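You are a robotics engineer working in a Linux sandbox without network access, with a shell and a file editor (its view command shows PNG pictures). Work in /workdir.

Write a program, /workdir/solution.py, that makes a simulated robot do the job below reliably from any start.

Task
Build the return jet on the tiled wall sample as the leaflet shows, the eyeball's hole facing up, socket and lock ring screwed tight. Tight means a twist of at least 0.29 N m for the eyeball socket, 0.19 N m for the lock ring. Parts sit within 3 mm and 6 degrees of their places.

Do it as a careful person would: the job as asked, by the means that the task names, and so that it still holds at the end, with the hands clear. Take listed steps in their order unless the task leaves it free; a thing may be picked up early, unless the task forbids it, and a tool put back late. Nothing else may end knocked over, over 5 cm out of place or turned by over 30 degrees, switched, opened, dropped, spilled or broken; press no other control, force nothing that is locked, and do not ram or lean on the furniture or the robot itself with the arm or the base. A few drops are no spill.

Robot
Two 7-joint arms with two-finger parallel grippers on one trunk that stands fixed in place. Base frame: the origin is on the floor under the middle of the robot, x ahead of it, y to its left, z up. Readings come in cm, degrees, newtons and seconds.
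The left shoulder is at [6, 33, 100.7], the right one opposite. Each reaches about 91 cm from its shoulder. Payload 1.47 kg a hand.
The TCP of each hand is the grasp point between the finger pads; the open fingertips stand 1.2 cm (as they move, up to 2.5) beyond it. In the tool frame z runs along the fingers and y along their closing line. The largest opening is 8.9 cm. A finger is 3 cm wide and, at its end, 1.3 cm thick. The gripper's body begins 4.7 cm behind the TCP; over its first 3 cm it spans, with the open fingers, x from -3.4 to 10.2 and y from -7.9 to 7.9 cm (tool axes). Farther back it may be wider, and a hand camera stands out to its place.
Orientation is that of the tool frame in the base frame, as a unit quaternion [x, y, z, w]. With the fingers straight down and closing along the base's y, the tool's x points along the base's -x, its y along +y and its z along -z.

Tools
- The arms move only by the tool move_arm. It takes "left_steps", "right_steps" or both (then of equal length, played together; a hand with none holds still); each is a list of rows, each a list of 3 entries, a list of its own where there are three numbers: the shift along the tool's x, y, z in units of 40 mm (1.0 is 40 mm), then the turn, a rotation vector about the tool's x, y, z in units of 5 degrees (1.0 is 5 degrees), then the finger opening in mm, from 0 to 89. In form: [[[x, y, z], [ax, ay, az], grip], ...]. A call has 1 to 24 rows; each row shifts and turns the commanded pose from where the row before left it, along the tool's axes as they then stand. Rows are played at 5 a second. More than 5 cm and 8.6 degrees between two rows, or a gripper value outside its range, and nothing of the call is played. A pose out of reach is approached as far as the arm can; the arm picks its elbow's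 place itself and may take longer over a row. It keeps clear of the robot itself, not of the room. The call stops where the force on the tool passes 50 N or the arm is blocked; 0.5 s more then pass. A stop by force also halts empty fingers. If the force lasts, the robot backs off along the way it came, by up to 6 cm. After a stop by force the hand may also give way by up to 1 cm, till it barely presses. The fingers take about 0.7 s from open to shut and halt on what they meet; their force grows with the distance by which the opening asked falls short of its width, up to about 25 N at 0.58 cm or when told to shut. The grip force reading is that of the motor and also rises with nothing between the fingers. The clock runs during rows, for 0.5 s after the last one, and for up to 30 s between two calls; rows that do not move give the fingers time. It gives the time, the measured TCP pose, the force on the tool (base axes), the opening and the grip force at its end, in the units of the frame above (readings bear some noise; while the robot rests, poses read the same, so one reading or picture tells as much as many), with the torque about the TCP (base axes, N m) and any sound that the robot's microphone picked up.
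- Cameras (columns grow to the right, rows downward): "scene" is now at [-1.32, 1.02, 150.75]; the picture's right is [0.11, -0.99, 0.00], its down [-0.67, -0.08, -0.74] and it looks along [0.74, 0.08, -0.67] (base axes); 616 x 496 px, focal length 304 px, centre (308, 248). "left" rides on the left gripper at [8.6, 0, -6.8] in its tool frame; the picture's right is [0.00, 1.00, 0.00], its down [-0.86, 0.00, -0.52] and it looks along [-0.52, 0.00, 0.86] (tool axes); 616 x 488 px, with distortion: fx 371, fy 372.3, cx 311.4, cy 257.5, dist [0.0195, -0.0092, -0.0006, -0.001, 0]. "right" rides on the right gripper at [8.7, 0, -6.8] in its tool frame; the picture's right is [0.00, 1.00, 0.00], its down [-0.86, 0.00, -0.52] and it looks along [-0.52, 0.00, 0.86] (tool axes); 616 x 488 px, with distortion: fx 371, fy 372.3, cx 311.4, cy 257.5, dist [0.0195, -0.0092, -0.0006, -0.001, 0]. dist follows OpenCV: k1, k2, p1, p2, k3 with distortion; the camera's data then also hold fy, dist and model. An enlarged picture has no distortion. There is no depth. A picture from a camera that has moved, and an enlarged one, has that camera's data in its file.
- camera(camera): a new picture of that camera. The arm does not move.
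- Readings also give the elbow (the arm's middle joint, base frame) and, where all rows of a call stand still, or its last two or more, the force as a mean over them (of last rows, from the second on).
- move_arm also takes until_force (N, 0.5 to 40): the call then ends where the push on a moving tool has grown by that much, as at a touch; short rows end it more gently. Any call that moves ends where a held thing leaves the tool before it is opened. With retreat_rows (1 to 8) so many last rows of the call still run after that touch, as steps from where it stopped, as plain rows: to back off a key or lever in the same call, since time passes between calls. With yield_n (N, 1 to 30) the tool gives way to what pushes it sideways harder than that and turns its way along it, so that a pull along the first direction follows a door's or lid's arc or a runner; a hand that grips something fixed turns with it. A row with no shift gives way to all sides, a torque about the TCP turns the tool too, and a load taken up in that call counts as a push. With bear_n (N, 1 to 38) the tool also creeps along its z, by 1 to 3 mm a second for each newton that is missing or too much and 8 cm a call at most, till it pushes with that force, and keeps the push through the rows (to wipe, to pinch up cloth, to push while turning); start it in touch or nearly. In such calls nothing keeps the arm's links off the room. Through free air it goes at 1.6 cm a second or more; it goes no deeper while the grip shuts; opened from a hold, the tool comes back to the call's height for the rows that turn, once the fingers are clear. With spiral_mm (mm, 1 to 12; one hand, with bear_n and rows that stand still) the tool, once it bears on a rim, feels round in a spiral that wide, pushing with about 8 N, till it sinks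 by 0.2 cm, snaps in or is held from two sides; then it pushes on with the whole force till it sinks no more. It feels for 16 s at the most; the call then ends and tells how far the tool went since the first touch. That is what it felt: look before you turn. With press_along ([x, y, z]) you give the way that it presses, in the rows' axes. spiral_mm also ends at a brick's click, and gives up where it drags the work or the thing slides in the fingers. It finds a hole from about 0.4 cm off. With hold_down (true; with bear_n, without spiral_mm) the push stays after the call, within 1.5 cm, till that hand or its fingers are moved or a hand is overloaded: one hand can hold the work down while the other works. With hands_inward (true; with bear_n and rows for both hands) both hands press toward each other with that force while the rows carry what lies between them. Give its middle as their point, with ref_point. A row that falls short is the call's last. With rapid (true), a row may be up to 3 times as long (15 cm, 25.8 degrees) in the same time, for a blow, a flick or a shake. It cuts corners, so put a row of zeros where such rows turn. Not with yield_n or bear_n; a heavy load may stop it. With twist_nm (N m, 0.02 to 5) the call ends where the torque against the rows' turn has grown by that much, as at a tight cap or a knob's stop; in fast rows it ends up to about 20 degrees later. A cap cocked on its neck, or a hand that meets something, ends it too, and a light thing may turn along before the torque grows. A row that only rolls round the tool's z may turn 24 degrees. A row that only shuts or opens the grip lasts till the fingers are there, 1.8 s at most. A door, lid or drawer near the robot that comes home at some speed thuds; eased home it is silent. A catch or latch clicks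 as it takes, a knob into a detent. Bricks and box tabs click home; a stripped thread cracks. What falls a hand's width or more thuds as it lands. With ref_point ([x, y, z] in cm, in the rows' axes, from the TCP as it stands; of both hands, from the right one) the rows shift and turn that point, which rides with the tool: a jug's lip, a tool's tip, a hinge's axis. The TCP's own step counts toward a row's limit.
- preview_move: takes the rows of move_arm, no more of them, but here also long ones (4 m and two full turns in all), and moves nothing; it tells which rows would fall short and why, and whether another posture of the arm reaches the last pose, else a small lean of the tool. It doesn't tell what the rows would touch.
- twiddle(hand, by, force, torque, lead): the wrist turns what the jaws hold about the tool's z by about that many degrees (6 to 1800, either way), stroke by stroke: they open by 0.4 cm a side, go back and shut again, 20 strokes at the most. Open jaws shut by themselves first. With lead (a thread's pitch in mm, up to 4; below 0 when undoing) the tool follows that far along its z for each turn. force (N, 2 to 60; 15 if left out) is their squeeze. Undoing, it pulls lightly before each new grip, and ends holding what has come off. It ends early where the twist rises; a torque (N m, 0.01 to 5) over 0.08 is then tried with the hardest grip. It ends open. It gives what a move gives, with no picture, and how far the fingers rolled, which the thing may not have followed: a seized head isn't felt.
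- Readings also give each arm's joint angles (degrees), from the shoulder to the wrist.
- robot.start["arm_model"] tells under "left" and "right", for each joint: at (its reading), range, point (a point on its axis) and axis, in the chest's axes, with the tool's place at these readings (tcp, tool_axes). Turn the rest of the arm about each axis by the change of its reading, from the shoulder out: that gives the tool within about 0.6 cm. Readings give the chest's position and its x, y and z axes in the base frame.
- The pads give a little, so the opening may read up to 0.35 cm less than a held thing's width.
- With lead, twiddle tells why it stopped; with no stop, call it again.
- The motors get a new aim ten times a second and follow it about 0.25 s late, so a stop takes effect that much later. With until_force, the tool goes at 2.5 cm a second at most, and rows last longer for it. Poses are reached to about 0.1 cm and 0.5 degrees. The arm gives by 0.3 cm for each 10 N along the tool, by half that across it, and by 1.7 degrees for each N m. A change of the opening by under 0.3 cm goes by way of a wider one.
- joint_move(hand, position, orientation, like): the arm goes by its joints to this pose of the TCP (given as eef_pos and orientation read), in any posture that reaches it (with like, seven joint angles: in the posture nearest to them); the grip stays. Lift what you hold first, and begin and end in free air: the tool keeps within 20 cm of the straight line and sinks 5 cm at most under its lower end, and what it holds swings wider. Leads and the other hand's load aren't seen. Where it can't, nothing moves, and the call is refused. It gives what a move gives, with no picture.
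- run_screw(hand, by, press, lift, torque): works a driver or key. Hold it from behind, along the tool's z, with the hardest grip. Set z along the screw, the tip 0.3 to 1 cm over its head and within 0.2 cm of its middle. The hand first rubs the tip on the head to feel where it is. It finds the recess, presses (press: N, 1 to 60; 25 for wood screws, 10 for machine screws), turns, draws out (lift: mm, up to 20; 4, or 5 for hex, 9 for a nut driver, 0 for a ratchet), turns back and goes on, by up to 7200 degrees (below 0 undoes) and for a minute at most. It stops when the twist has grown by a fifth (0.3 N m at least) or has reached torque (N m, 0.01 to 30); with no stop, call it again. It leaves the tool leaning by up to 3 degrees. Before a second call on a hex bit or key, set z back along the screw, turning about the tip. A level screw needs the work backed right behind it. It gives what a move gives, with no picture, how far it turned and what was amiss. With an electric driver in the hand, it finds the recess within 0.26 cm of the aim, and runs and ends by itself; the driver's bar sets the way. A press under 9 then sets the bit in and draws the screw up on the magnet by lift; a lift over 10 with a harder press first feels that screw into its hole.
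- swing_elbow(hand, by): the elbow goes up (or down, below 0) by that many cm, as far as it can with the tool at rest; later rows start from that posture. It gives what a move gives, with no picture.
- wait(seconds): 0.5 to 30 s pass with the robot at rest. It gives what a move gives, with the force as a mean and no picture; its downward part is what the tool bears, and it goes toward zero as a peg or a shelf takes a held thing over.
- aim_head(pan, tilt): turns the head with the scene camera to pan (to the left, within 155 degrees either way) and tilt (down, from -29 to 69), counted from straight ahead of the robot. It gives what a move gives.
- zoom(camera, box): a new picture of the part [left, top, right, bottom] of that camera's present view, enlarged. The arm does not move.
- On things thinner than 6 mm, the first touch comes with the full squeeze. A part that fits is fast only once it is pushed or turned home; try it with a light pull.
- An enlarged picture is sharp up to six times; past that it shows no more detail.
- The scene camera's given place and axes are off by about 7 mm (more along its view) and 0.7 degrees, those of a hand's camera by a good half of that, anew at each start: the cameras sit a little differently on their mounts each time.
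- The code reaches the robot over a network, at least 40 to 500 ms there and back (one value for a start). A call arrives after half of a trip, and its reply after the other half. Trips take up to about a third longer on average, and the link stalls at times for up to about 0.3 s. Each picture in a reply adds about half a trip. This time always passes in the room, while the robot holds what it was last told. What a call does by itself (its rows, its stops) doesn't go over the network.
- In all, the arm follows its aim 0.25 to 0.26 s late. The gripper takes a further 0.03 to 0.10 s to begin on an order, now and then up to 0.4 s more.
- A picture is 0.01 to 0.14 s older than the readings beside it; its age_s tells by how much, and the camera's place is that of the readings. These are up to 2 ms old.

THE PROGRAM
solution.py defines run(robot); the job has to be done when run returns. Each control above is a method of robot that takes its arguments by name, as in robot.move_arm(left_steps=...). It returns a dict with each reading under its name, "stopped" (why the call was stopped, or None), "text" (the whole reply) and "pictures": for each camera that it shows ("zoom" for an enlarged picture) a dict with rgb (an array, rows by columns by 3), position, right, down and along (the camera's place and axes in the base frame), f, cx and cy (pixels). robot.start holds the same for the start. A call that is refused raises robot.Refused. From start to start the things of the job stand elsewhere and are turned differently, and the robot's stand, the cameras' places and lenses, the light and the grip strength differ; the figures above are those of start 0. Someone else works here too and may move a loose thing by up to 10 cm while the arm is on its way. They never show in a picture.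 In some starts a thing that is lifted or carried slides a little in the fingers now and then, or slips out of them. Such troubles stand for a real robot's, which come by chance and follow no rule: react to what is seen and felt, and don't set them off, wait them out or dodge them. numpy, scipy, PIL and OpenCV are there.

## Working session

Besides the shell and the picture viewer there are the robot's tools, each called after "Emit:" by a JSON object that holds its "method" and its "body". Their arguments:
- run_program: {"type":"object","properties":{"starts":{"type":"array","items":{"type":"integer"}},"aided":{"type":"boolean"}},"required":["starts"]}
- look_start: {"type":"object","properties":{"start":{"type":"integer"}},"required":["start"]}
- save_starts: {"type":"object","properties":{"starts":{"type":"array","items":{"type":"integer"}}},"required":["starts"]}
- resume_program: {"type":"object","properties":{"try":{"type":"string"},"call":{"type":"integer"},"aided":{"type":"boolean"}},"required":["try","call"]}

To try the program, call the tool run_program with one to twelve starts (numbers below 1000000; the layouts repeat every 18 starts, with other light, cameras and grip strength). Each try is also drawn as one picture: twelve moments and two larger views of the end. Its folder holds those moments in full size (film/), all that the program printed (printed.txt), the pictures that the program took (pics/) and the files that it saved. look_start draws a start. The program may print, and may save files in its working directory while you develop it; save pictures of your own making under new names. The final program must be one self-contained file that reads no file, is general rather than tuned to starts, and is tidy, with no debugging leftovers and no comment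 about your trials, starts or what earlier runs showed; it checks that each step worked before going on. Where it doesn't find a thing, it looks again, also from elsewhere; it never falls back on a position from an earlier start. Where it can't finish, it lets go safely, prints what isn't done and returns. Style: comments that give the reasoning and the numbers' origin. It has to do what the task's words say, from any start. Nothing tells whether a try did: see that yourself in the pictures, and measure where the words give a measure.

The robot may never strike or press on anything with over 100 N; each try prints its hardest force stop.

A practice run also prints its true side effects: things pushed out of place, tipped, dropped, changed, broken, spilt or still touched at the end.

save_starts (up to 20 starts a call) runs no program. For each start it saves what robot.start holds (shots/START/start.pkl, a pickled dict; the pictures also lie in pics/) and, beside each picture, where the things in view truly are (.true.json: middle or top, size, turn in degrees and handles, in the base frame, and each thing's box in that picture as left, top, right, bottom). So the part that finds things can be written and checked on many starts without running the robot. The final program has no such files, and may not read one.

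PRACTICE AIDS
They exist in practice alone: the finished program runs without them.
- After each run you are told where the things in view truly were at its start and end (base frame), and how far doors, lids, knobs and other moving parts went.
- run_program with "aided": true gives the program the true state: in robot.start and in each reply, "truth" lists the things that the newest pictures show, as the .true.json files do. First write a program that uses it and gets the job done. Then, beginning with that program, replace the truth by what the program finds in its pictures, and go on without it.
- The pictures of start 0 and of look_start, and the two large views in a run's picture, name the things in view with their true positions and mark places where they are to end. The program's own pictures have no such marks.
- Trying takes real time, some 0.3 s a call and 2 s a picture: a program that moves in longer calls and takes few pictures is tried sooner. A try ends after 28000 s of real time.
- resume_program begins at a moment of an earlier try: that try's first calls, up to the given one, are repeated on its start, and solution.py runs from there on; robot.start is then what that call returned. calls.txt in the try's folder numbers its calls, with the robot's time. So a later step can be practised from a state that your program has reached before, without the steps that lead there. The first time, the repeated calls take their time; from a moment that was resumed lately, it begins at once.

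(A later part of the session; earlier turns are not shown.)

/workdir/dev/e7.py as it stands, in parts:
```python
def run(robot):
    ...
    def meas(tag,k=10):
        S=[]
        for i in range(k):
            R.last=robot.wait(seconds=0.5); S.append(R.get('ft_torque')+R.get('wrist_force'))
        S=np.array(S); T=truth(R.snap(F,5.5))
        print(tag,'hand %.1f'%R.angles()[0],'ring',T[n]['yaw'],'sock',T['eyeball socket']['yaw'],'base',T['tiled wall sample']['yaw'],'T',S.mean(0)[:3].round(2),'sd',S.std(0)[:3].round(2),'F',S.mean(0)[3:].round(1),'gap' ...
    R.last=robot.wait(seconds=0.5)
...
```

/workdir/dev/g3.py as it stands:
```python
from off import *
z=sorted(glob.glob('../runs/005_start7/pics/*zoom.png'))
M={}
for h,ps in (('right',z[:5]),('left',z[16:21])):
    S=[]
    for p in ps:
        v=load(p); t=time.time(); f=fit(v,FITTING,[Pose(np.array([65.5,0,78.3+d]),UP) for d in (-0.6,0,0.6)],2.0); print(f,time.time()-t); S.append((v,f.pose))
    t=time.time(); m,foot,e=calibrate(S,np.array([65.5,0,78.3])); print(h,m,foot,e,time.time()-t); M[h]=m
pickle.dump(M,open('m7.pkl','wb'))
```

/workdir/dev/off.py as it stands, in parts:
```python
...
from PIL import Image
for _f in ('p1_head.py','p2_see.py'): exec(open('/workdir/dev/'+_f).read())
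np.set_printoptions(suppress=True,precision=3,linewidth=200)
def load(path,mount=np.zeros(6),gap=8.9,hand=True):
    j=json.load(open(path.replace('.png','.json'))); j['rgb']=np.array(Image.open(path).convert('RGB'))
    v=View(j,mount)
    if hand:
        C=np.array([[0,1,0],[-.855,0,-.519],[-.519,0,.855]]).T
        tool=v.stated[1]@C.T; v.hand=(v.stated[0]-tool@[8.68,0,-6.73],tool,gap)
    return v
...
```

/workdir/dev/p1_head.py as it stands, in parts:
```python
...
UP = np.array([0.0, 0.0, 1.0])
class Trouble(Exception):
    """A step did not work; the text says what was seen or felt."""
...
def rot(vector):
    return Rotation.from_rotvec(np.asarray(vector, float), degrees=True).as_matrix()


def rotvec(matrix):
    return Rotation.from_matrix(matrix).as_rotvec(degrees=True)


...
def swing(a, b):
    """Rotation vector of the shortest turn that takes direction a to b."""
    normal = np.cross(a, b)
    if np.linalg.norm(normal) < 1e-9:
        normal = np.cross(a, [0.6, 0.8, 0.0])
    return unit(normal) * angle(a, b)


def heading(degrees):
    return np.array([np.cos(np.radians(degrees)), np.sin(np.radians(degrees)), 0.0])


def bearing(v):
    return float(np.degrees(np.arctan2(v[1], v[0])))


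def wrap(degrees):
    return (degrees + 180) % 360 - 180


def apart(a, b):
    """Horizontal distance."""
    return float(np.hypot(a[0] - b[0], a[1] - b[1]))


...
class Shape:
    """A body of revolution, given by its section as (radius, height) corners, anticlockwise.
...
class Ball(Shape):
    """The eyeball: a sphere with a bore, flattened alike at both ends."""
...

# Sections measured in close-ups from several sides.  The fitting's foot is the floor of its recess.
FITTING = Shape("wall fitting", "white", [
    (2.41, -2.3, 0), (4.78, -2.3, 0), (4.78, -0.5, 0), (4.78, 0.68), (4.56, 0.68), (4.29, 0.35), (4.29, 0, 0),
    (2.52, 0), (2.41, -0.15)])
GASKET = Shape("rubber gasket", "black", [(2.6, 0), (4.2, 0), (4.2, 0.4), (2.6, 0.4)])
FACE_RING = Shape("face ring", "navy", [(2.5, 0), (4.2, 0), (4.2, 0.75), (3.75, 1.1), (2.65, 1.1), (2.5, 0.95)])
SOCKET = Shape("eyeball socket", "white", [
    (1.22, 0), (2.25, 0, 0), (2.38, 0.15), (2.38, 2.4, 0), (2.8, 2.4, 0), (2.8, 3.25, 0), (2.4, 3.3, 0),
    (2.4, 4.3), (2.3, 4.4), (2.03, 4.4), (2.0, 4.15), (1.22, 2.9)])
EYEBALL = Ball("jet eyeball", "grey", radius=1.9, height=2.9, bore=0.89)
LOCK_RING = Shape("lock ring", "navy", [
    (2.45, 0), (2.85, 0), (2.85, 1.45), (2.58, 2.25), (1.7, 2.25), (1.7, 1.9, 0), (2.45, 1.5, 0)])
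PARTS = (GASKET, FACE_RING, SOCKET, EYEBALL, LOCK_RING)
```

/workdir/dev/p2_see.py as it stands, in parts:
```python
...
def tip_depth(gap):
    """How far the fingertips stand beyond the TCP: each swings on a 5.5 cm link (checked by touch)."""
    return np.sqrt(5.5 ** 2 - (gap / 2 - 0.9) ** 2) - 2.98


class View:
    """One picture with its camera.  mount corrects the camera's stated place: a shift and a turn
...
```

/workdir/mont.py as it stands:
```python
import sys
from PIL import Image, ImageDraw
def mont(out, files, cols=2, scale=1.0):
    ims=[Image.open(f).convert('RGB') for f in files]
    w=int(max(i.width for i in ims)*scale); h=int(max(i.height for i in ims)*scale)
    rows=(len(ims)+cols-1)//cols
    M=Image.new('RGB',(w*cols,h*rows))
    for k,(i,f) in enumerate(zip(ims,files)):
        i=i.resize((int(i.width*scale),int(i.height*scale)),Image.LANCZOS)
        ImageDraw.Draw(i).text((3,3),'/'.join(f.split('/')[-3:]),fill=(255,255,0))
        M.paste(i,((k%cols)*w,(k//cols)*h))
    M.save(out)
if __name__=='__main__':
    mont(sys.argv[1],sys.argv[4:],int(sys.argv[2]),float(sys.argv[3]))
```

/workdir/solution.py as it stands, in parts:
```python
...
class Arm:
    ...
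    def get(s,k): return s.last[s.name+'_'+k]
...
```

```bash
cd /workdir/dev && python - <<'EOF'
import re
s=open('p1_head.py').read()
i=s.index('# Sections measured')
s=s[:i]+'''# Sections measured in close-ups from several sides.  The fitting's foot is the floor of its recess.
FITTING = Shape("wall fitting", "white", [
    (2.42, -0.5, 0), (4.8, -0.5, 0), (4.8, 0.7), (4.57, 0.7), (4.29, 0.38), (4.29, 0, 0), (2.54, 0), (2.42, -0.13)])
GASKET = Shape("rubber gasket", "black", [(2.58, 0), (4.18, 0), (4.18, 0.32), (2.58, 0.32)])
FACE_RING = Shape("face ring", "navy", [(2.49, 0), (4.19, 0), (4.19, 0.71), (3.8, 1.02), (2.68, 1.02), (2.49, 0.81)])
SOCKET = Shape("eyeball socket", "white", [
    (1.21, 0), (2.1, 0, 0), (2.33, 0.28), (2.33, 2.4, 0), (2.8, 2.4, 0), (2.8, 3.25, 0), (2.38, 3.3, 0),
    (2.38, 4.24), (2.28, 4.38), (2.01, 4.38), (2.01, 4.11), (1.21, 2.99)])
EYEBALL = Ball("jet eyeball", "grey", radius=1.9, height=2.9, bore=0.89)
LOCK_RING = Shape("lock ring", "navy", [
    (2.49, 0), (2.85, 0), (2.85, 1.4), (2.6, 2.2), (1.71, 2.2), (1.71, 1.9, 0), (2.49, 1.5, 0)])
PARTS = (GASKET, FACE_RING, SOCKET, EYEBALL, LOCK_RING)
'''
open('p1_head.py','w').write(s)
EOF
cat > g5.py <<'EOF'
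from off import *
for s in range(18):
    st=pickle.load(open('../shots/%d/start.pkl'%s,'rb'))
    T={}
    for c in ('scene','left','right'):
        for t in json.load(open('../shots/%d/pics/000_%s.true.json'%(s,c)))['things']: T[t['name']]=t
    out='%2d chest %s head %s '%(s,st['chest position'],st['head pan, tilt'])
    for p in PARTS:
        if p.name in T:
            c=T[p.name]['centre']; out+=' %s (%.0f,%.0f) r%.0f'%(p.name.split()[-1][:4] if p is not FACE_RING else 'face',c[0],c[1],np.hypot(c[0]-6,abs(c[1])-33))
    print(out)
print(st['arm_model']['right'])
print({k:(v if not hasattr(v,'shape') else v.shape) for k,v in st['pictures']['right'].items()})
print(st['text'])
EOF
python g5.py; python g3.py | grep -v Fit
```

```text
 0 chest [-0.01, 0.0, 100.68] head [6.5, 42.3]  gask (61,24) r56 face (83,24) r77 sock (63,-24) r57 eyeb (66,-16) r62 ring (74,-15) r71
 1 chest [0.0, 0.01, 100.7] head [-0.7, 46.8]  gask (62,23) r57 face (82,18) r77 sock (58,-21) r54 eyeb (66,-17) r63 ring (77,-25) r72
 2 chest [0.01, 0.0, 100.7] head [11.1, 54.5]  gask (59,26) r53 face (74,26) r68 sock (62,-23) r57 eyeb (70,-22) r65 ring (82,-22) r76
 3 chest [0.01, -0.01, 100.71] head [3.4, 44.8]  gask (63,27) r57 face (80,22) r75 sock (56,-20) r52 eyeb (69,-17) r65 ring (68,-28) r63
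 4 chest [-0.02, 0.0, 100.7] head [-0.4, 45.2]  gask (63,26) r57 face (76,24) r70 sock (60,-18) r56 eyeb (73,-18) r68 ring (90,-15) r86
 5 chest [-0.0, 0.0, 100.69] head [3.0, 47.5]  gask (60,26) r54 face (77,25) r72 sock (58,-18) r54 eyeb (67,-20) r62 ring (79,-25) r73
 6 chest [-0.02, 0.0, 100.69] head [0.2, 46.1]  gask (58,19) r54 face (82,20) r77 sock (60,-19) r56 eyeb (70,-15) r66 ring (70,-28) r64
 7 chest [-0.01, -0.01, 100.7] head [-5.5, 50.0]  gask (59,20) r54 face (71,25) r66 sock (58,-22) r53 eyeb (73,-16) r69 ring (74,-24) r69
 8 chest [-0.0, 0.0, 100.7] head [1.6, 48.1]  gask (56,22) r52 face (75,25) r69 sock (57,-18) r53 eyeb (66,-18) r62 ring (70,-28) r64
 9 chest [0.0, 0.0, 100.72] head [4.6, 48.1]  gask (57,19) r53 face (74,24) r68 sock (62,-22) r57 eyeb (71,-24) r66 ring (80,-17) r76
10 chest [0.0, -0.0, 100.69] head [-1.2, 38.5]  gask (64,21) r59 face (77,20) r72 sock (57,-21) r53 eyeb (69,-24) r64 ring (77,-23) r72
11 chest [0.01, -0.02, 100.71] head [-6.1, 43.2]  gask (58,24) r53 face (82,20) r77 sock (58,-24) r53 eyeb (70,-20) r65 ring (77,-23) r72
12 chest [0.01, 0.01, 100.69] head [2.8, 46.4]  gask (60,21) r56 face (84,23) r79 sock (60,-21) r55 eyeb (68,-17) r64 ring (75,-24) r70
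13 chest [-0.01, -0.01, 100.7] head [5.1, 49.3]  gask (63,20) r59 face (76,26) r70 sock (54,-18) r50 eyeb (70,-26) r65 ring (80,-21) r75
14 chest [-0.0, -0.0, 100.7] head [0.2, 48.9]  gask (60,20) r55 face (78,17) r74 sock (54,-18) r51 eyeb (64,-17) r60 ring (71,-27) r65
15 chest [-0.0, 0.02, 100.7] head [6.0, 38.3]  gask (58,19) r53 face (77,21) r72 sock (57,-18) r53 eyeb (67,-16) r63 ring (74,-24) r68
16 chest [-0.01, 0.0, 100.69] head [-2.2, 47.7]  gask (61,21) r56 face (76,28) r70 sock (58,-18) r54 eyeb (69,-18) r64 ring (74,-26) r68
17 chest [0.0, -0.02, 100.69] head [-7.4, 41.3]  gask (61,23) r56 face (75,21) r70 sock (54,-22) r49 eyeb (67,-17) r63 ring (71,-28) r66
{'at': [81.04, -32.21, -48.37, 123.7, -23.93, 79.91, -138.07], 'range': [[-175.0, 175.0], [-116.0, 118.0], [-175.0, 175.0], [-3.0, 181.0], [-175.0, 175.0], [-95.0, 178.0], [-175.0, 175.0]], 'point': [[6.0, -33.0, 0.0], [6.0, -33.0, 0.0], [3.57, -48.43, 24.79], [7.9, -46.12, 26.65], [36.03, -25.12, 27.64], [36.03, -25.12, 27.64], [41.7, -20.05, 17.95]], 'axis': [[0.0, 0.0, 1.0], [-0.9878, 0.1558, 0.0], [-0.083, -0.5266, 0.8461], [-0.5578, 0.7281, 0.3984], [0.7332, 0.6572, -0.1747], [-0.6676, 0.7445, -0.0011], [0.001, -0.0005, -1.0]], 'slides': [False, False, False, False, False, False, False], 'tcp': [41.71, -20.06, 2.97], 'tool_axes': [[-1.0, 0.0007, -0.001], [0.0007, 1.0, -0.0005], [0.001, -0.0005, -1.0]]}
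{'position': (3,), 'right': (3,), 'down': (3,), 'along': (3,), 'f': 371.0, 'cx': 311.4, 'cy': 257.5, 'fy': 372.3, 'dist': (5,), 'model': 'radial', 'age_s': 0.083, 'rgb': (488, 616, 3)}
time: 0.0
left_eef_pos: [45.74, 65.96, 99.13]
left_orientation: [0.0, 1.0, 0.0, 0.0]
left_wrist_force: [0.7, 0.2, -0.4]
left_ft_torque: [-0.01, -0.01, 0.0]
left_finger_gap: 8.9
left_grip_force: 0.1
left_joint angles: [-36.5, 8.0, -3.4, 103.2, 0.5, 68.8, 140.0]
left_elbow: [13.04, 38.9, 129.04]
right_eef_pos: [41.71, -20.07, 103.68]
right_orientation: [0.0, 1.0, 0.0, 0.001]
right_wrist_force: [-0.1, -0.5, -0.1]
right_ft_torque: [0.02, -0.02, 0.01]
right_finger_gap: 8.89
right_grip_force: 0.1
right_joint angles: [81.0, -32.2, -48.4, 123.7, -23.9, 79.9, -138.1]
right_elbow: [7.81, -46.13, 127.28]
chest position: [0.0, -0.02, 100.69]
chest axes: [[1.0, 0.0, 0.0], [0.0, 1.0, 0.0], [0.0, 0.0, 1.0]]
head pan, tilt: [-7.4, 41.3]
right [-0.258  0.185 -0.222  0.571  0.147 -0.576] [65.515  0.029 78.216] 0.007505607904464874 0.16637825965881348
left [-0.11   0.155 -0.389 -0.258 -0.468  0.236] [65.494 -0.075 78.333] 0.007027837477140639 0.1642773151397705
```

```bash
cd /workdir/dev && cat > g6.py <<'EOF'
from off import *
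import os
def wood(rgb):
    L=np.log(rgb.reshape(-1,3).astype(float)+6); m=(L[:,0]-L[:,2]>0.3)&(L[:,0]-L[:,1]>0.03)&(L[:,0]-L[:,1]<0.4)&(L[:,0]>4.2)
    return np.median(L[m],axis=0)
rows={}
for s in range(18):
    for c in ('scene','left','right'):
        p='../shots/%d/pics/000_%s.png'%(s,c); v=load(p,hand=False); w=wood(v.rgb)
        rows.setdefault('wood',[]).append([w[1],w[0]-w[1],w[2]-w[1]])
        for t in json.load(open(p.replace('.png','.true.json')))['things']:
            if t['name'] in [q.name for q in PARTS]+['tiled wall sample','gasket rest']:
                x0,y0,x1,y1=t['box']
                if x1-x0<6 or y1-y0<6: continue
                L=np.log(v.rgb[y0:y1,x0:x1].reshape(-1,3).astype(float)+6)-w
                b=L[:,2]-L[:,0]; k=b>=np.quantile(b,0.6)
                if t['name']=='gasket rest': k=(b<0.15)&(L[:,1]<-0.3)
                if k.sum()<3: continue
                m=np.median(L[k],axis=0); rows.setdefault(t['name'],[]).append([m[1],m[0]-m[1],m[2]-m[1]])
for k,r in rows.items():
    r=np.array(r); print(k,len(r)); print(np.quantile(r,[0,.1,.5,.9,1],axis=0).T)
EOF
python g6.py; cd ..; python mont.py tmp/a.png 6 0.5 $(for s in $(seq 0 17); do echo shots/$s/pics/000_scene.png; done)
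```

```text
Traceback (most recent call last):
  File "/workdir/dev/g6.py", line 13, in <module>
    x0,y0,x1,y1=t['box']
                ~^^^^^^^
KeyError: 'box'
```

View /workdir/tmp/a.png

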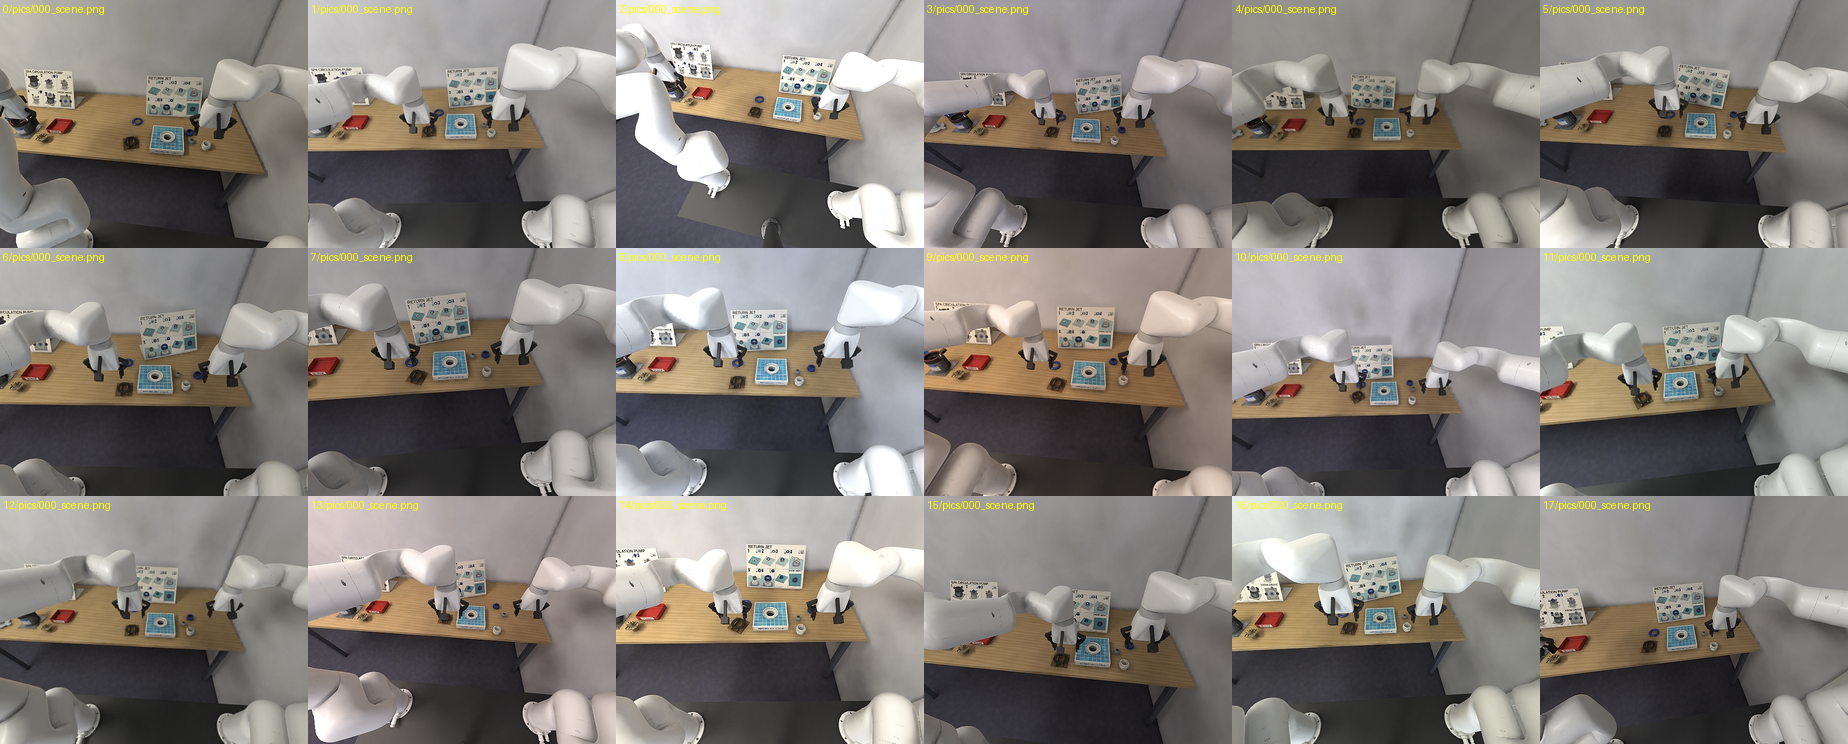

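```bash
cd /workdir/dev && sed -i "s/if t\['name'\] in \[q.name/if 'box' in t and t['name'] in [q.name/" g6.py && python g6.py
```

```text
Traceback (most recent call last):
  File "/workdir/dev/g6.py", line 16, in <module>
    b=L[:,2]-L[:,0]; k=b>=np.quantile(b,0.6)
                          ~~~~~~~~~~~^^^^^^^
IndexError: index -1 is out of bounds for axis 0 with size 0
```

```bash
cd /workdir/dev && cat > p4_arm.py <<'EOF'


# ---------------------------------------------------------------- one arm with its camera

DOWN = np.diag([-1.0, 1.0, -1.0])       # fingers straight down, closing along the base's y
WIDEST = 8.9


class Arm:
    """Moves are straight lines.  An attitude is a roll (0: the camera points away from the
    shoulder) and a lean (a rotation vector); keeping the roll inside ROLLS keeps the last
    joint, which stops at 175 degrees, from swinging the elbow out."""

    ROLLS = 150

    def __init__(self, robot, name):
        self.robot, self.name, self.reply = robot, name, robot.start
        self.side = 1 if name == "left" else -1
        self.shoulder = np.add(robot.start["chest position"], robot.start["arm_model"][name]["point"][0])
        self.opening = WIDEST
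        self.mount = np.zeros(6)
        self.lens = robot.start["pictures"][name]
        camera = View(self.lens)
        self.camera = (camera.eye - self.tcp) @ self.tool, self.tool.T @ camera.axes

    @property
    def tcp(self):
        return np.array(self.reply[self.name + "_eef_pos"], float)

    @property
    def tool(self):
        return Rotation.from_quat(self.reply[self.name + "_orientation"]).as_matrix()

    @property
    def gap(self):
        return self.reply[self.name + "_finger_gap"]

    def call(self, control, **arguments):
        self.reply = getattr(self.robot, control)(**arguments)
        return self.reply["stopped"]

    def attitude(self, point, roll, lean=(0, 0, 0)):
        return rot(lean) @ rot(UP * (bearing(point - self.shoulder) + 180 - roll)) @ DOWN

    def angles(self, point, tool):
        lean = swing(-UP, tool[:, 2])
        return wrap(bearing(point - self.shoulder) - bearing((rot(-lean) @ tool)[:, 0])), lean

    def outward(self, point, degrees):
        """The lean that points the fingers away from the shoulder."""
        return degrees * heading(bearing(point - self.shoulder) - 90)

    def reaches(self, tcp, tool):
        """From the arm model: the wrist lies 24.7 behind the TCP and 7.6 toward the shoulder, and
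        the stretched arm spans 64.9, of which 1 is kept in reserve."""
        flange = tcp - 24.7 * tool[:, 2] - self.shoulder
        along = flange @ tool[:, 2]
        across = np.linalg.norm(flange - along * tool[:, 2])
        return np.hypot(along, across - 7.6) < 63.9 and abs(self.angles(tcp, tool)[0]) <= self.ROLLS

    def play(self, poses, **options):
        """Go through the (tcp, tool) poses, one row each.  Returns why it stopped, or None."""
        poses = [(self.tcp, self.tool), *poses]
        rows = [[((q - p) @ a / 4).tolist(), (rotvec(a.T @ b) / 5).tolist(), 10 * self.opening]
                for (p, a), (q, b) in zip(poses, poses[1:])]
        for first in range(0, len(rows), 24):
            if self.call("move_arm", **{self.name + "_steps": rows[first:first + 24]}, **options):
                break
        return self.reply["stopped"]

    def line(self, tcp, tool, step):
        """Poses on the way from here to there, at most step cm and 8 degrees apart."""
        start = self.tcp
        (roll, lean), (new_roll, new_lean) = self.angles(start, self.tool), self.angles(tcp, tool)
        joint = -self.side * self.reply[self.name + "_joint angles"][6]
        roll = joint + wrap(roll - joint)
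        turn = (abs(new_roll - roll) + np.linalg.norm(new_lean - lean)
                + 2 * abs(wrap(bearing(tcp - self.shoulder) - bearing(start - self.shoulder))))
        count = int(max(np.linalg.norm(tcp - start) / step, turn / 8)) + 1
        shares = np.arange(1, count + 1) / count
        points = start + np.outer(shares, tcp - start)
        return [(p, self.attitude(p, roll + s * (new_roll - roll), lean + s * (new_lean - lean)))
                for p, s in zip(points, shares)]

    def go(self, tcp, tool=None, step=4.0, within=0.6):
        """A move through free air.  The joints stick by about 1 mm, so a fine one is repeated."""
        tool = self.tool if tool is None else tool
        for _ in range(4):
            stopped = self.play(self.line(tcp, tool, step))
            if stopped:
                raise Trouble(f"the {self.name} hand {stopped}")
            if np.linalg.norm(self.tcp - tcp) < within and np.linalg.norm(rotvec(self.tool.T @ tool)) < 0.4 + 3 * within:
                return
        if np.linalg.norm(self.tcp - tcp) > within + 0.5:
            raise Trouble(f"the {self.name} hand does not get to {np.round(tcp, 1)}")

    def feel(self, tcp, force=3.0, step=0.25):
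        """Move slowly toward tcp until something is touched.  Returns whether it was."""
        return bool(self.play(self.line(tcp, self.tool, step), until_force=force))

    def grip(self, opening):
        self.opening = opening
        self.play([(self.tcp, self.tool)])

    def unwind(self, tcp):
        """Go by the joints to the plain elbow-up posture, which keeps the elbow off the walls."""
        self.call("joint_move", hand=self.name, position=tcp.tolist(),
                  orientation=Rotation.from_matrix(self.attitude(tcp, 0)).as_quat().tolist(),
                  like=[-self.side * bearing(tcp - self.shoulder), 25, 0, 95, 0, 60, 0])

    def look(self, point=None, radius=None):
        """The camera's whole view without distortion, or the part within radius of point, enlarged."""
        size = np.array(self.lens["rgb"].shape[1::-1])
        corner, span = np.zeros(2), size
        if point is not None:
            place, axes = self.camera
            q = ((point - self.tcp) @ self.tool - place) @ axes
            depth = max(q[2], 5.0)
            span = size * np.clip(2 * radius * self.lens["f"] / depth / size[1], 1 / 6, 1)
            pixel = self.lens["f"] * q[:2] / depth + [self.lens["cx"], self.lens["cy"]]
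            corner = np.clip(pixel - span / 2, 0, size - span)
        self.call("zoom", camera=self.name, box=[int(c) for c in (*corner, *(corner + span))])
        return View(self.reply["pictures"]["zoom"], self.mount, (self.tcp, self.tool, self.gap))
EOF
cat > e8.py <<'EOF'

import pickle
def run(robot):
    T={t['name']:t for t in robot.start['truth']}
    arms=[Arm(robot,n) for n in ('left','right')]; F=np.array([65.5,0,78.3]); D={'views':[]}
    def rec(tag,a,v):
        D['views'].append((tag,a.name,dict(a.reply['pictures']['zoom']),v.hand,a.reply.get('truth')))
    for a in arms:
        a.go(a.tcp*[1,1,0]+[0,0,108]); a.unwind(a.shoulder+[40,0,5]); print(a.tcp,a.reply[a.name+'_joint angles'],a.reply['time'])
    r=robot.camera(camera='scene'); D['scene']=r['pictures']['scene']; T.update({t['name']:t for t in r['truth']}); D['T']=T
    for a in arms:
        p=F+[0,22*a.side,20]; a.go(p,a.attitude(p,0,a.outward(p,30))); rec('wide',a,a.look())
        for part in PARTS:
            c=np.array(T[part.name]['centre'])
            if c[1]*a.side>0: rec(part.name,a,a.look(c,part.radius+2.5))
        for h,roll,lean in ((13,0,25),(9,-100,0),(9,80,0)):
            p=F+[0,0,h]-heading(bearing(F-a.shoulder))*(1 if lean else 0)
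            a.go(p,a.attitude(p,roll,a.outward(p,lean))); rec('cal',a,a.look(F,6.5))
        tool=a.attitude(F,0); a.go(F+[0,0,3.2],tool,within=0.1); rec('cal',a,a.look(F,6.5))
        for k in range(2):
            t=a.feel(F+[0,0,1.2],step=0.1); print(a.name,'touch',t,a.tcp,a.gap,'floor z',a.tcp[2]-tip_depth(a.gap)-0.7,a.reply['text'][-200:] if k==0 else '')
            a.go(F+[0,0,3.2],tool,within=0.1)
        a.go(F+[0,0,12]); p=a.shoulder+[40,0,5]; a.go(p,a.attitude(p,0)); print(a.tcp,a.reply[a.name+'_joint angles'],a.reply['time'])
    pickle.dump(D,open('data.pkl','wb'))
EOF
cat p1_head.py p2_see.py p4_arm.py e8.py > ../solution.py
```

```text
(no output)
```

Emit:
{"method": "run_program", "body": {"starts": [2,4,9,10,14,15,16,0], "aided": true}}

```text
start 2: the program crashed; ended at 11 s after 7 calls; force stops 0; side effects: none; picture: runs/014_start2/film.png
truly, at the start (base frame, cm): rubber gasket middle [58.7, 25.7, 75.9], turned -96.0 degrees; face ring middle [73.8, 25.9, 74.5], turned -121.0 degrees; jet eyeball middle [70.1, -22.0, 75.4], turned -99.0 degrees; eyeball socket middle [61.9, -23.1, 76.2], turned -113.0 degrees; lock ring middle [81.6, -22.0, 75.1], turned -84.0 degrees; scaled impeller middle [57.0, 82.0, 77.5], turned -90.0 degrees; tiled wall sample middle [65.5, 0.0, 76.5], turned -90.0 degrees; scrap tray middle [70.5, 78.0, 75.7], turned -90.0 degrees
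truly, at the end (base frame, cm): rubber gasket middle [58.7, 25.7, 75.9], turned -96.0 degrees; face ring middle [73.8, 25.9, 74.5], turned -121.0 degrees; jet eyeball middle [70.1, -22.0, 75.4], turned -99.0 degrees; eyeball socket middle [61.9, -23.1, 76.2], turned -113.0 degrees; lock ring middle [81.6, -22.0, 75.1], turned -84.0 degrees; gasket rest middle [58.7, 25.7, 74.8], turned -96.0 degrees; tiled wall sample middle [65.5, 0.0, 76.5], turned -90.0 degrees
[ 45.97  32.99 105.69] [-1.7, -15.5, 1.6, 118.2, 0.3, 77.2, -0.4] 4.4
[ 46.03 -33.03 105.67] [2.6, -15.2, -2.3, 117.9, -0.5, 77.5, 0.4] 8.9
Traceback (most recent call last):
  File "solution.py", line 500, in run
    p=F+[0,22*a.side,20]; a.go(p,a.attitude(p,0,a.outward(p,30))); rec('wide',a,a.look())
                                                                                ~~~~~~^^
  File "solution.py", line 488, in look
    return View(self.reply["pictures"]["zoom"], self.mount, (self.tcp, self.tool, self.gap))
                                                             ^^^^^^^^
  File "solution.py", line 393, in tcp
    return np.array(self.reply[self.name + "_eef_pos"], float)
                    ~~~~~~~~~~^^^^^^^^^^^^^^^^^^^^^^^^
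KeyError: 'left_eef_pos'

start 4: the program crashed; ended at 12 s after 7 calls; force stops 0; side effects: none; picture: runs/014_start4/film.png
truly, at the start (base frame, cm): rubber gasket middle [62.6, 25.8, 75.9], turned -92.0 degrees; face ring middle [75.6, 23.6, 74.5], turned -96.0 degrees; jet eyeball middle [72.7, -18.3, 75.4], turned -77.0 degrees; eyeball socket middle [60.4, -18.3, 76.2], turned -127.0 degrees; lock ring middle [89.8, -14.6, 75.1], turned -92.0 degrees; tiled wall sample middle [65.5, 0.0, 76.5], turned -90.0 degrees; gasket rest middle [62.6, 25.8, 74.8], turned -92.0 degrees
truly, at the end (base frame, cm): rubber gasket middle [62.6, 25.8, 75.9], turned -92.0 degrees; face ring middle [75.6, 23.6, 74.5], turned -96.0 degrees; jet eyeball middle [72.7, -18.3, 75.4], turned -77.0 degrees; eyeball socket middle [60.4, -18.3, 76.2], turned -127.0 degrees; lock ring middle [89.8, -14.6, 75.1], turned -92.0 degrees; gasket rest middle [62.6, 25.8, 74.8], turned -92.0 degrees; tiled wall sample middle [65.5, 0.0, 76.5], turned -90.0 degrees; leaflet middle [103.4, 13.1, 87.3], turned -97.0 degrees
[ 45.98  33.02 105.7 ] [1.6, -15.3, -1.5, 118.0, -0.4, 77.5, 0.3] 4.8
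[ 46.02 -32.99 105.71] [1.8, -15.5, -1.6, 118.1, -0.5, 77.2, 0.7] 9.2
Traceback (most recent call last):
  File "solution.py", line 500, in run
    p=F+[0,22*a.side,20]; a.go(p,a.attitude(p,0,a.outward(p,30))); rec('wide',a,a.look())
                                                                                ~~~~~~^^
  File "solution.py", line 488, in look
    return View(self.reply["pictures"]["zoom"], self.mount, (self.tcp, self.tool, self.gap))
                                                             ^^^^^^^^
  File "solution.py", line 393, in tcp
    return np.array(self.reply[self.name + "_eef_pos"], float)
                    ~~~~~~~~~~^^^^^^^^^^^^^^^^^^^^^^^^
KeyError: 'left_eef_pos'

start 9: the program crashed; ended at 11 s after 7 calls; force stops 0; side effects: none; picture: runs/014_start9/film.png
truly, at the start (base frame, cm): rubber gasket middle [57.0, 19.3, 75.9], turned -102.0 degrees; face ring middle [73.6, 23.8, 74.5], turned -128.0 degrees; jet eyeball middle [70.9, -23.5, 75.4], turned -63.0 degrees; eyeball socket middle [62.0, -21.5, 76.2], turned -117.0 degrees; lock ring middle [80.5, -17.1, 75.1], turned -78.0 degrees; gasket rest middle [57.0, 19.3, 74.8], turned -102.0 degrees; tiled wall sample middle [65.5, 0.0, 76.5], turned -90.0 degrees
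truly, at the end (base frame, cm): rubber gasket middle [57.0, 19.3, 75.9], turned -102.0 degrees; face ring middle [73.6, 23.8, 74.5], turned -128.0 degrees; jet eyeball middle [70.9, -23.5, 75.4], turned -63.0 degrees; eyeball socket middle [62.0, -21.5, 76.2], turned -117.0 degrees; lock ring middle [80.5, -17.1, 75.1], turned -78.0 degrees; gasket rest middle [57.0, 19.3, 74.8], turned -102.0 degrees; tiled wall sample middle [65.5, 0.0, 76.5], turned -90.0 degrees; leaflet middle [103.7, 4.5, 87.3], turned -87.0 degrees
[ 45.98  33.03 105.74] [1.1, -15.5, -0.9, 118.1, -0.3, 77.2, 0.4] 4.9
[ 45.97 -33.03 105.71] [2.7, -15.3, -2.4, 117.9, -0.6, 77.5, 0.7] 9.1
Traceback (most recent call last):
  File "solution.py", line 500, in run
    p=F+[0,22*a.side,20]; a.go(p,a.attitude(p,0,a.outward(p,30))); rec('wide',a,a.look())
                                                                                ~~~~~~^^
  File "solution.py", line 488, in look
    return View(self.reply["pictures"]["zoom"], self.mount, (self.tcp, self.tool, self.gap))
                                                             ^^^^^^^^
  File "solution.py", line 393, in tcp
    return np.array(self.reply[self.name + "_eef_pos"], float)
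                    ~~~~~~~~~~^^^^^^^^^^^^^^^^^^^^^^^^
KeyError: 'left_eef_pos'

start 10: the program crashed; ended at 12 s after 7 calls; force stops 0; side effects: none; picture: runs/014_start10/film.png
truly, at the start (base frame, cm): rubber gasket middle [63.6, 21.1, 75.9], turned -53.0 degrees; face ring middle [76.9, 20.2, 74.5], turned -95.0 degrees; jet eyeball middle [69.4, -24.2, 75.4], turned -102.0 degrees; eyeball socket middle [57.2, -20.9, 76.2], turned -122.0 degrees; lock ring middle [77.4, -22.7, 75.1], turned -76.0 degrees; gasket rest middle [63.6, 21.1, 74.8], turned -53.0 degrees; tiled wall sample middle [65.5, 0.0, 76.5], turned -90.0 degrees
truly, at the end (base frame, cm): rubber gasket middle [63.6, 21.1, 75.9], turned -53.0 degrees; face ring middle [76.9, 20.2, 74.5], turned -95.0 degrees; jet eyeball middle [69.4, -24.2, 75.4], turned -102.0 degrees; eyeball socket middle [57.2, -20.9, 76.2], turned -122.0 degrees; lock ring middle [77.4, -22.7, 75.1], turned -76.0 degrees; gasket rest middle [63.6, 21.1, 74.8], turned -53.0 degrees; tiled wall sample middle [65.5, 0.0, 76.5], turned -90.0 degrees; leaflet middle [93.9, 12.4, 87.3], turned -87.0 degrees
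[ 46.03  33.02 105.7 ] [2.9, -15.4, -2.5, 118.1, -0.8, 77.2, 0.8] 4.6
[ 46.06 -33.02 105.63] [2.2, -15.3, -2.0, 118.0, -0.4, 77.3, 0.3] 9.6
Traceback (most recent call last):
  File "solution.py", line 500, in run
    p=F+[0,22*a.side,20]; a.go(p,a.attitude(p,0,a.outward(p,30))); rec('wide',a,a.look())
                                                                                ~~~~~~^^
  File "solution.py", line 488, in look
    return View(self.reply["pictures"]["zoom"], self.mount, (self.tcp, self.tool, self.gap))
                                                             ^^^^^^^^
  File "solution.py", line 393, in tcp
    return np.array(self.reply[self.name + "_eef_pos"], float)
                    ~~~~~~~~~~^^^^^^^^^^^^^^^^^^^^^^^^
KeyError: 'left_eef_pos'

start 14: the program crashed; ended at 15 s after 7 calls; force stops 0; side effects: none; picture: runs/014_start14/film.png
truly, at the start (base frame, cm): rubber gasket middle [59.5, 19.7, 75.9], turned -118.0 degrees; face ring middle [77.9, 17.3, 74.5], turned -99.0 degrees; jet eyeball middle [63.5, -17.4, 75.4], turned -72.0 degrees; eyeball socket middle [54.1, -17.5, 76.2], turned -87.0 degrees; lock ring middle [71.2, -27.4, 75.1], turned -100.0 degrees; gasket rest middle [59.5, 19.7, 74.8], turned -118.0 degrees; tiled wall sample middle [65.5, 0.0, 76.5], turned -90.0 degrees
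truly, at the end (base frame, cm): rubber gasket middle [59.5, 19.7, 75.9], turned -118.0 degrees; face ring middle [77.9, 17.3, 74.5], turned -99.0 degrees; jet eyeball middle [63.5, -17.4, 75.4], turned -72.0 degrees; eyeball socket middle [54.1, -17.5, 76.2], turned -87.0 degrees; lock ring middle [71.2, -27.4, 75.1], turned -100.0 degrees; gasket rest middle [59.5, 19.7, 74.8], turned -118.0 degrees; tiled wall sample middle [65.5, 0.0, 76.5], turned -90.0 degrees
[ 45.98  33.02 105.69] [-0.3, -15.4, 0.2, 118.2, 0.1, 77.2, -0.2] 5.5
[ 45.96 -33.03 105.71] [2.1, -15.5, -1.8, 118.1, -0.6, 77.4, 0.6] 10.7
Traceback (most recent call last):
  File "solution.py", line 500, in run
    p=F+[0,22*a.side,20]; a.go(p,a.attitude(p,0,a.outward(p,30))); rec('wide',a,a.look())
                                                                                ~~~~~~^^
  File "solution.py", line 488, in look
    return View(self.reply["pictures"]["zoom"], self.mount, (self.tcp, self.tool, self.gap))
                                                             ^^^^^^^^
  File "solution.py", line 393, in tcp
    return np.array(self.reply[self.name + "_eef_pos"], float)
                    ~~~~~~~~~~^^^^^^^^^^^^^^^^^^^^^^^^
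KeyError: 'left_eef_pos'

start 15: the program crashed; ended at 12 s after 7 calls; force stops 0; side effects: none; picture: runs/014_start15/film.png
truly, at the start (base frame, cm): rubber gasket middle [57.5, 19.3, 75.9], turned -92.0 degrees; face ring middle [76.8, 20.8, 74.5], turned -84.0 degrees; jet eyeball middle [67.0, -15.5, 75.4], turned -114.0 degrees; eyeball socket middle [56.8, -18.4, 76.2], turned -96.0 degrees; lock ring middle [73.6, -24.2, 75.1], turned -97.0 degrees; gasket rest middle [57.5, 19.3, 74.8], turned -92.0 degrees; tiled wall sample middle [65.5, 0.0, 76.5], turned -90.0 degrees
truly, at the end (base frame, cm): rubber gasket middle [57.5, 19.3, 75.9], turned -92.0 degrees; face ring middle [76.8, 20.8, 74.5], turned -84.0 degrees; jet eyeball middle [67.0, -15.5, 75.4], turned -114.0 degrees; eyeball socket middle [56.8, -18.4, 76.2], turned -96.0 degrees; lock ring middle [73.6, -24.2, 75.1], turned -97.0 degrees; gasket rest middle [57.5, 19.3, 74.8], turned -92.0 degrees; tiled wall sample middle [65.5, 0.0, 76.5], turned -90.0 degrees; leaflet middle [95.3, 10.7, 87.3], turned -92.0 degrees
[ 45.99  33.05 105.66] [0.4, -15.4, -0.5, 118.1, 0.1, 77.2, -0.3] 4.9
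[ 46.01 -32.97 105.73] [0.9, -15.4, -0.8, 118.0, -0.1, 77.3, 0.2] 9.3
Traceback (most recent call last):
  File "solution.py", line 500, in run
    p=F+[0,22*a.side,20]; a.go(p,a.attitude(p,0,a.outward(p,30))); rec('wide',a,a.look())
                                                                                ~~~~~~^^
  File "solution.py", line 488, in look
    return View(self.reply["pictures"]["zoom"], self.mount, (self.tcp, self.tool, self.gap))
                                                             ^^^^^^^^
  File "solution.py", line 393, in tcp
    return np.array(self.reply[self.name + "_eef_pos"], float)
                    ~~~~~~~~~~^^^^^^^^^^^^^^^^^^^^^^^^
KeyError: 'left_eef_pos'

start 16: the program crashed; ended at 12 s after 7 calls; force stops 0; side effects: none; picture: runs/014_start16/film.png
truly, at the start (base frame, cm): rubber gasket middle [60.6, 21.2, 75.9], turned -100.0 degrees; face ring middle [75.6, 27.7, 74.5], turned -85.0 degrees; jet eyeball middle [68.6, -17.7, 75.4], turned -114.0 degrees; eyeball socket middle [57.9, -17.6, 76.2], turned -100.0 degrees; lock ring middle [73.6, -25.8, 75.1], turned -83.0 degrees; tiled wall sample middle [65.5, 0.0, 76.5], turned -90.0 degrees; gasket rest middle [60.6, 21.2, 74.8], turned -100.0 degrees
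truly, at the end (base frame, cm): rubber gasket middle [60.6, 21.2, 75.9], turned -100.0 degrees; face ring middle [75.6, 27.7, 74.5], turned -85.0 degrees; jet eyeball middle [68.6, -17.7, 75.4], turned -114.0 degrees; eyeball socket middle [57.9, -17.6, 76.2], turned -100.0 degrees; lock ring middle [73.6, -25.8, 75.1], turned -83.0 degrees; gasket rest middle [60.6, 21.2, 74.8], turned -100.0 degrees; tiled wall sample middle [65.5, 0.0, 76.5], turned -90.0 degrees; leaflet middle [100.7, 3.6, 87.3], turned -74.0 degrees
[ 45.98  33.01 105.71] [1.9, -15.4, -1.8, 118.1, -0.3, 77.4, 0.3] 4.4
[ 45.97 -33.04 105.66] [1.9, -15.4, -1.7, 118.2, -0.5, 77.3, 0.3] 9.0
Traceback (most recent call last):
  File "solution.py", line 500, in run
    p=F+[0,22*a.side,20]; a.go(p,a.attitude(p,0,a.outward(p,30))); rec('wide',a,a.look())
                                                                                ~~~~~~^^
  File "solution.py", line 488, in look
    return View(self.reply["pictures"]["zoom"], self.mount, (self.tcp, self.tool, self.gap))
                                                             ^^^^^^^^
  File "solution.py", line 393, in tcp
    return np.array(self.reply[self.name + "_eef_pos"], float)
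                    ~~~~~~~~~~^^^^^^^^^^^^^^^^^^^^^^^^
KeyError: 'left_eef_pos'

start 0: the program crashed; ended at 11 s after 7 calls; force stops 0; side effects: none; picture: runs/014_start0/film.png
truly, at the start (base frame, cm): rubber gasket middle [61.4, 23.7, 75.9], turned -72.0 degrees; face ring middle [82.7, 23.5, 74.5], turned -96.0 degrees; jet eyeball middle [66.1, -15.9, 75.4], turned -114.0 degrees; eyeball socket middle [62.7, -24.5, 76.2], turned -103.0 degrees; lock ring middle [74.3, -15.3, 75.1], turned -94.0 degrees; scaled impeller middle [57.0, 82.0, 77.5], turned -90.0 degrees; scrap tray middle [70.5, 78.0, 75.7], turned -90.0 degrees; tiled wall sample middle [65.5, 0.0, 76.5], turned -90.0 degrees
truly, at the end (base frame, cm): rubber gasket middle [61.4, 23.7, 75.9], turned -72.0 degrees; face ring middle [82.7, 23.5, 74.5], turned -96.0 degrees; jet eyeball middle [66.1, -15.9, 75.4], turned -114.0 degrees; eyeball socket middle [62.7, -24.5, 76.2], turned -103.0 degrees; lock ring middle [74.3, -15.3, 75.1], turned -94.0 degrees; gasket rest middle [61.4, 23.7, 74.8], turned -72.0 degrees; tiled wall sample middle [65.5, 0.0, 76.5], turned -90.0 degrees
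[ 45.91  33.01 105.66] [0.9, -15.6, -0.7, 118.4, -0.3, 77.1, 0.1] 4.6
[ 45.99 -33.01 105.68] [2.3, -15.4, -2.0, 118.2, -0.6, 77.2, 0.3] 8.9
Traceback (most recent call last):
  File "solution.py", line 500, in run
    p=F+[0,22*a.side,20]; a.go(p,a.attitude(p,0,a.outward(p,30))); rec('wide',a,a.look())
                                                                                ~~~~~~^^
  File "solution.py", line 488, in look
    return View(self.reply["pictures"]["zoom"], self.mount, (self.tcp, self.tool, self.gap))
                                                             ^^^^^^^^
  File "solution.py", line 393, in tcp
    return np.array(self.reply[self.name + "_eef_pos"], float)
                    ~~~~~~~~~~^^^^^^^^^^^^^^^^^^^^^^^^
KeyError: 'left_eef_pos'
```

```bash
cd /workdir/dev && python - <<'EOF'
s=open('p4_arm.py').read()
s=s.replace('''        self.call("zoom", camera=self.name, box=[int(c) for c in (*corner, *(corner + span))])
        return View(self.reply["pictures"]["zoom"], self.mount, (self.tcp, self.tool, self.gap))''','''        reply = self.robot.zoom(camera=self.name, box=[int(c) for c in (*corner, *(corner + span))])
        return View(reply["pictures"]["zoom"], self.mount, (self.tcp, self.tool, self.gap))''')
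open('p4_arm.py','w').write(s)
s=open('e8.py').read()
s=s.replace("D['views'].append((tag,a.name,dict(a.reply['pictures']['zoom']),v.hand,a.reply.get('truth')))","D['views'].append((tag,a.name,v.rgb,v.f,v.centre,v.stated,v.hand))")
open('e8.py','w').write(s)
EOF
cat p1_head.py p2_see.py p4_arm.py e8.py > ../solution.py
```

```text
(no output)
```

Emit:
{"method": "run_program", "body": {"starts": [10], "aided": true}}

```text
start 10: the program ran to its end; ended at 73 s after 44 calls; force stops 0; side effects: none; picture: runs/015_start10/film.png
truly, at the start (base frame, cm): rubber gasket middle [63.6, 21.1, 75.9], turned -53.0 degrees; face ring middle [76.9, 20.2, 74.5], turned -95.0 degrees; jet eyeball middle [69.4, -24.2, 75.4], turned -102.0 degrees; eyeball socket middle [57.2, -20.9, 76.2], turned -122.0 degrees; lock ring middle [77.4, -22.7, 75.1], turned -76.0 degrees; gasket rest middle [63.6, 21.1, 74.8], turned -53.0 degrees; tiled wall sample middle [65.5, 0.0, 76.5], turned -90.0 degrees
truly, at the end (base frame, cm): rubber gasket middle [63.6, 21.1, 75.9], turned -53.0 degrees; face ring middle [76.9, 20.2, 74.5], turned -95.0 degrees; jet eyeball middle [69.4, -24.2, 75.4], turned -102.0 degrees; eyeball socket middle [57.2, -20.9, 76.2], turned -122.0 degrees; lock ring middle [77.4, -22.7, 75.1], turned -76.0 degrees; gasket rest middle [63.6, 21.1, 74.8], turned -53.0 degrees
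[ 46.    32.97 105.74] [2.8, -15.5, -2.5, 118.1, -0.4, 77.2, 0.4] 4.6
[ 45.99 -33.   105.64] [0.3, -15.4, -0.2, 118.2, -0.2, 77.3, 0.2] 9.6
left touch True [6.559e+01 2.000e-02 8.022e+01] 8.88 floor z 78.29067701405559 .0, 1.0]]
head pan, tilt: [-1.2, 38.5]
stopped in row 17 (left hand): the force on the tool changed by as much as was asked; the commanded pose now lies on the row's line, as far along as the tool got
left touch True [65.47  0.   80.26] 8.88 floor z 78.3306770140556 
[ 45.9   33.25 105.48] [4.2, -15.7, -4.2, 118.7, -0.8, 76.9, 0.2] 40.8
right touch True [65.57 -0.12 80.24] 8.91 floor z 78.3233376356919 0, 1.0]]
head pan, tilt: [-1.2, 38.5]
stopped in row 16 (right hand): the force on the tool changed by as much as was asked; the commanded pose now lies on the row's line, as far along as the tool got
right touch True [6.551e+01 1.000e-02 8.024e+01] 8.91 floor z 78.3233376356919 
[ 45.73 -32.92 105.72] [1.7, -16.0, -1.5, 118.6, -0.2, 77.3, 0.5] 73.0
```

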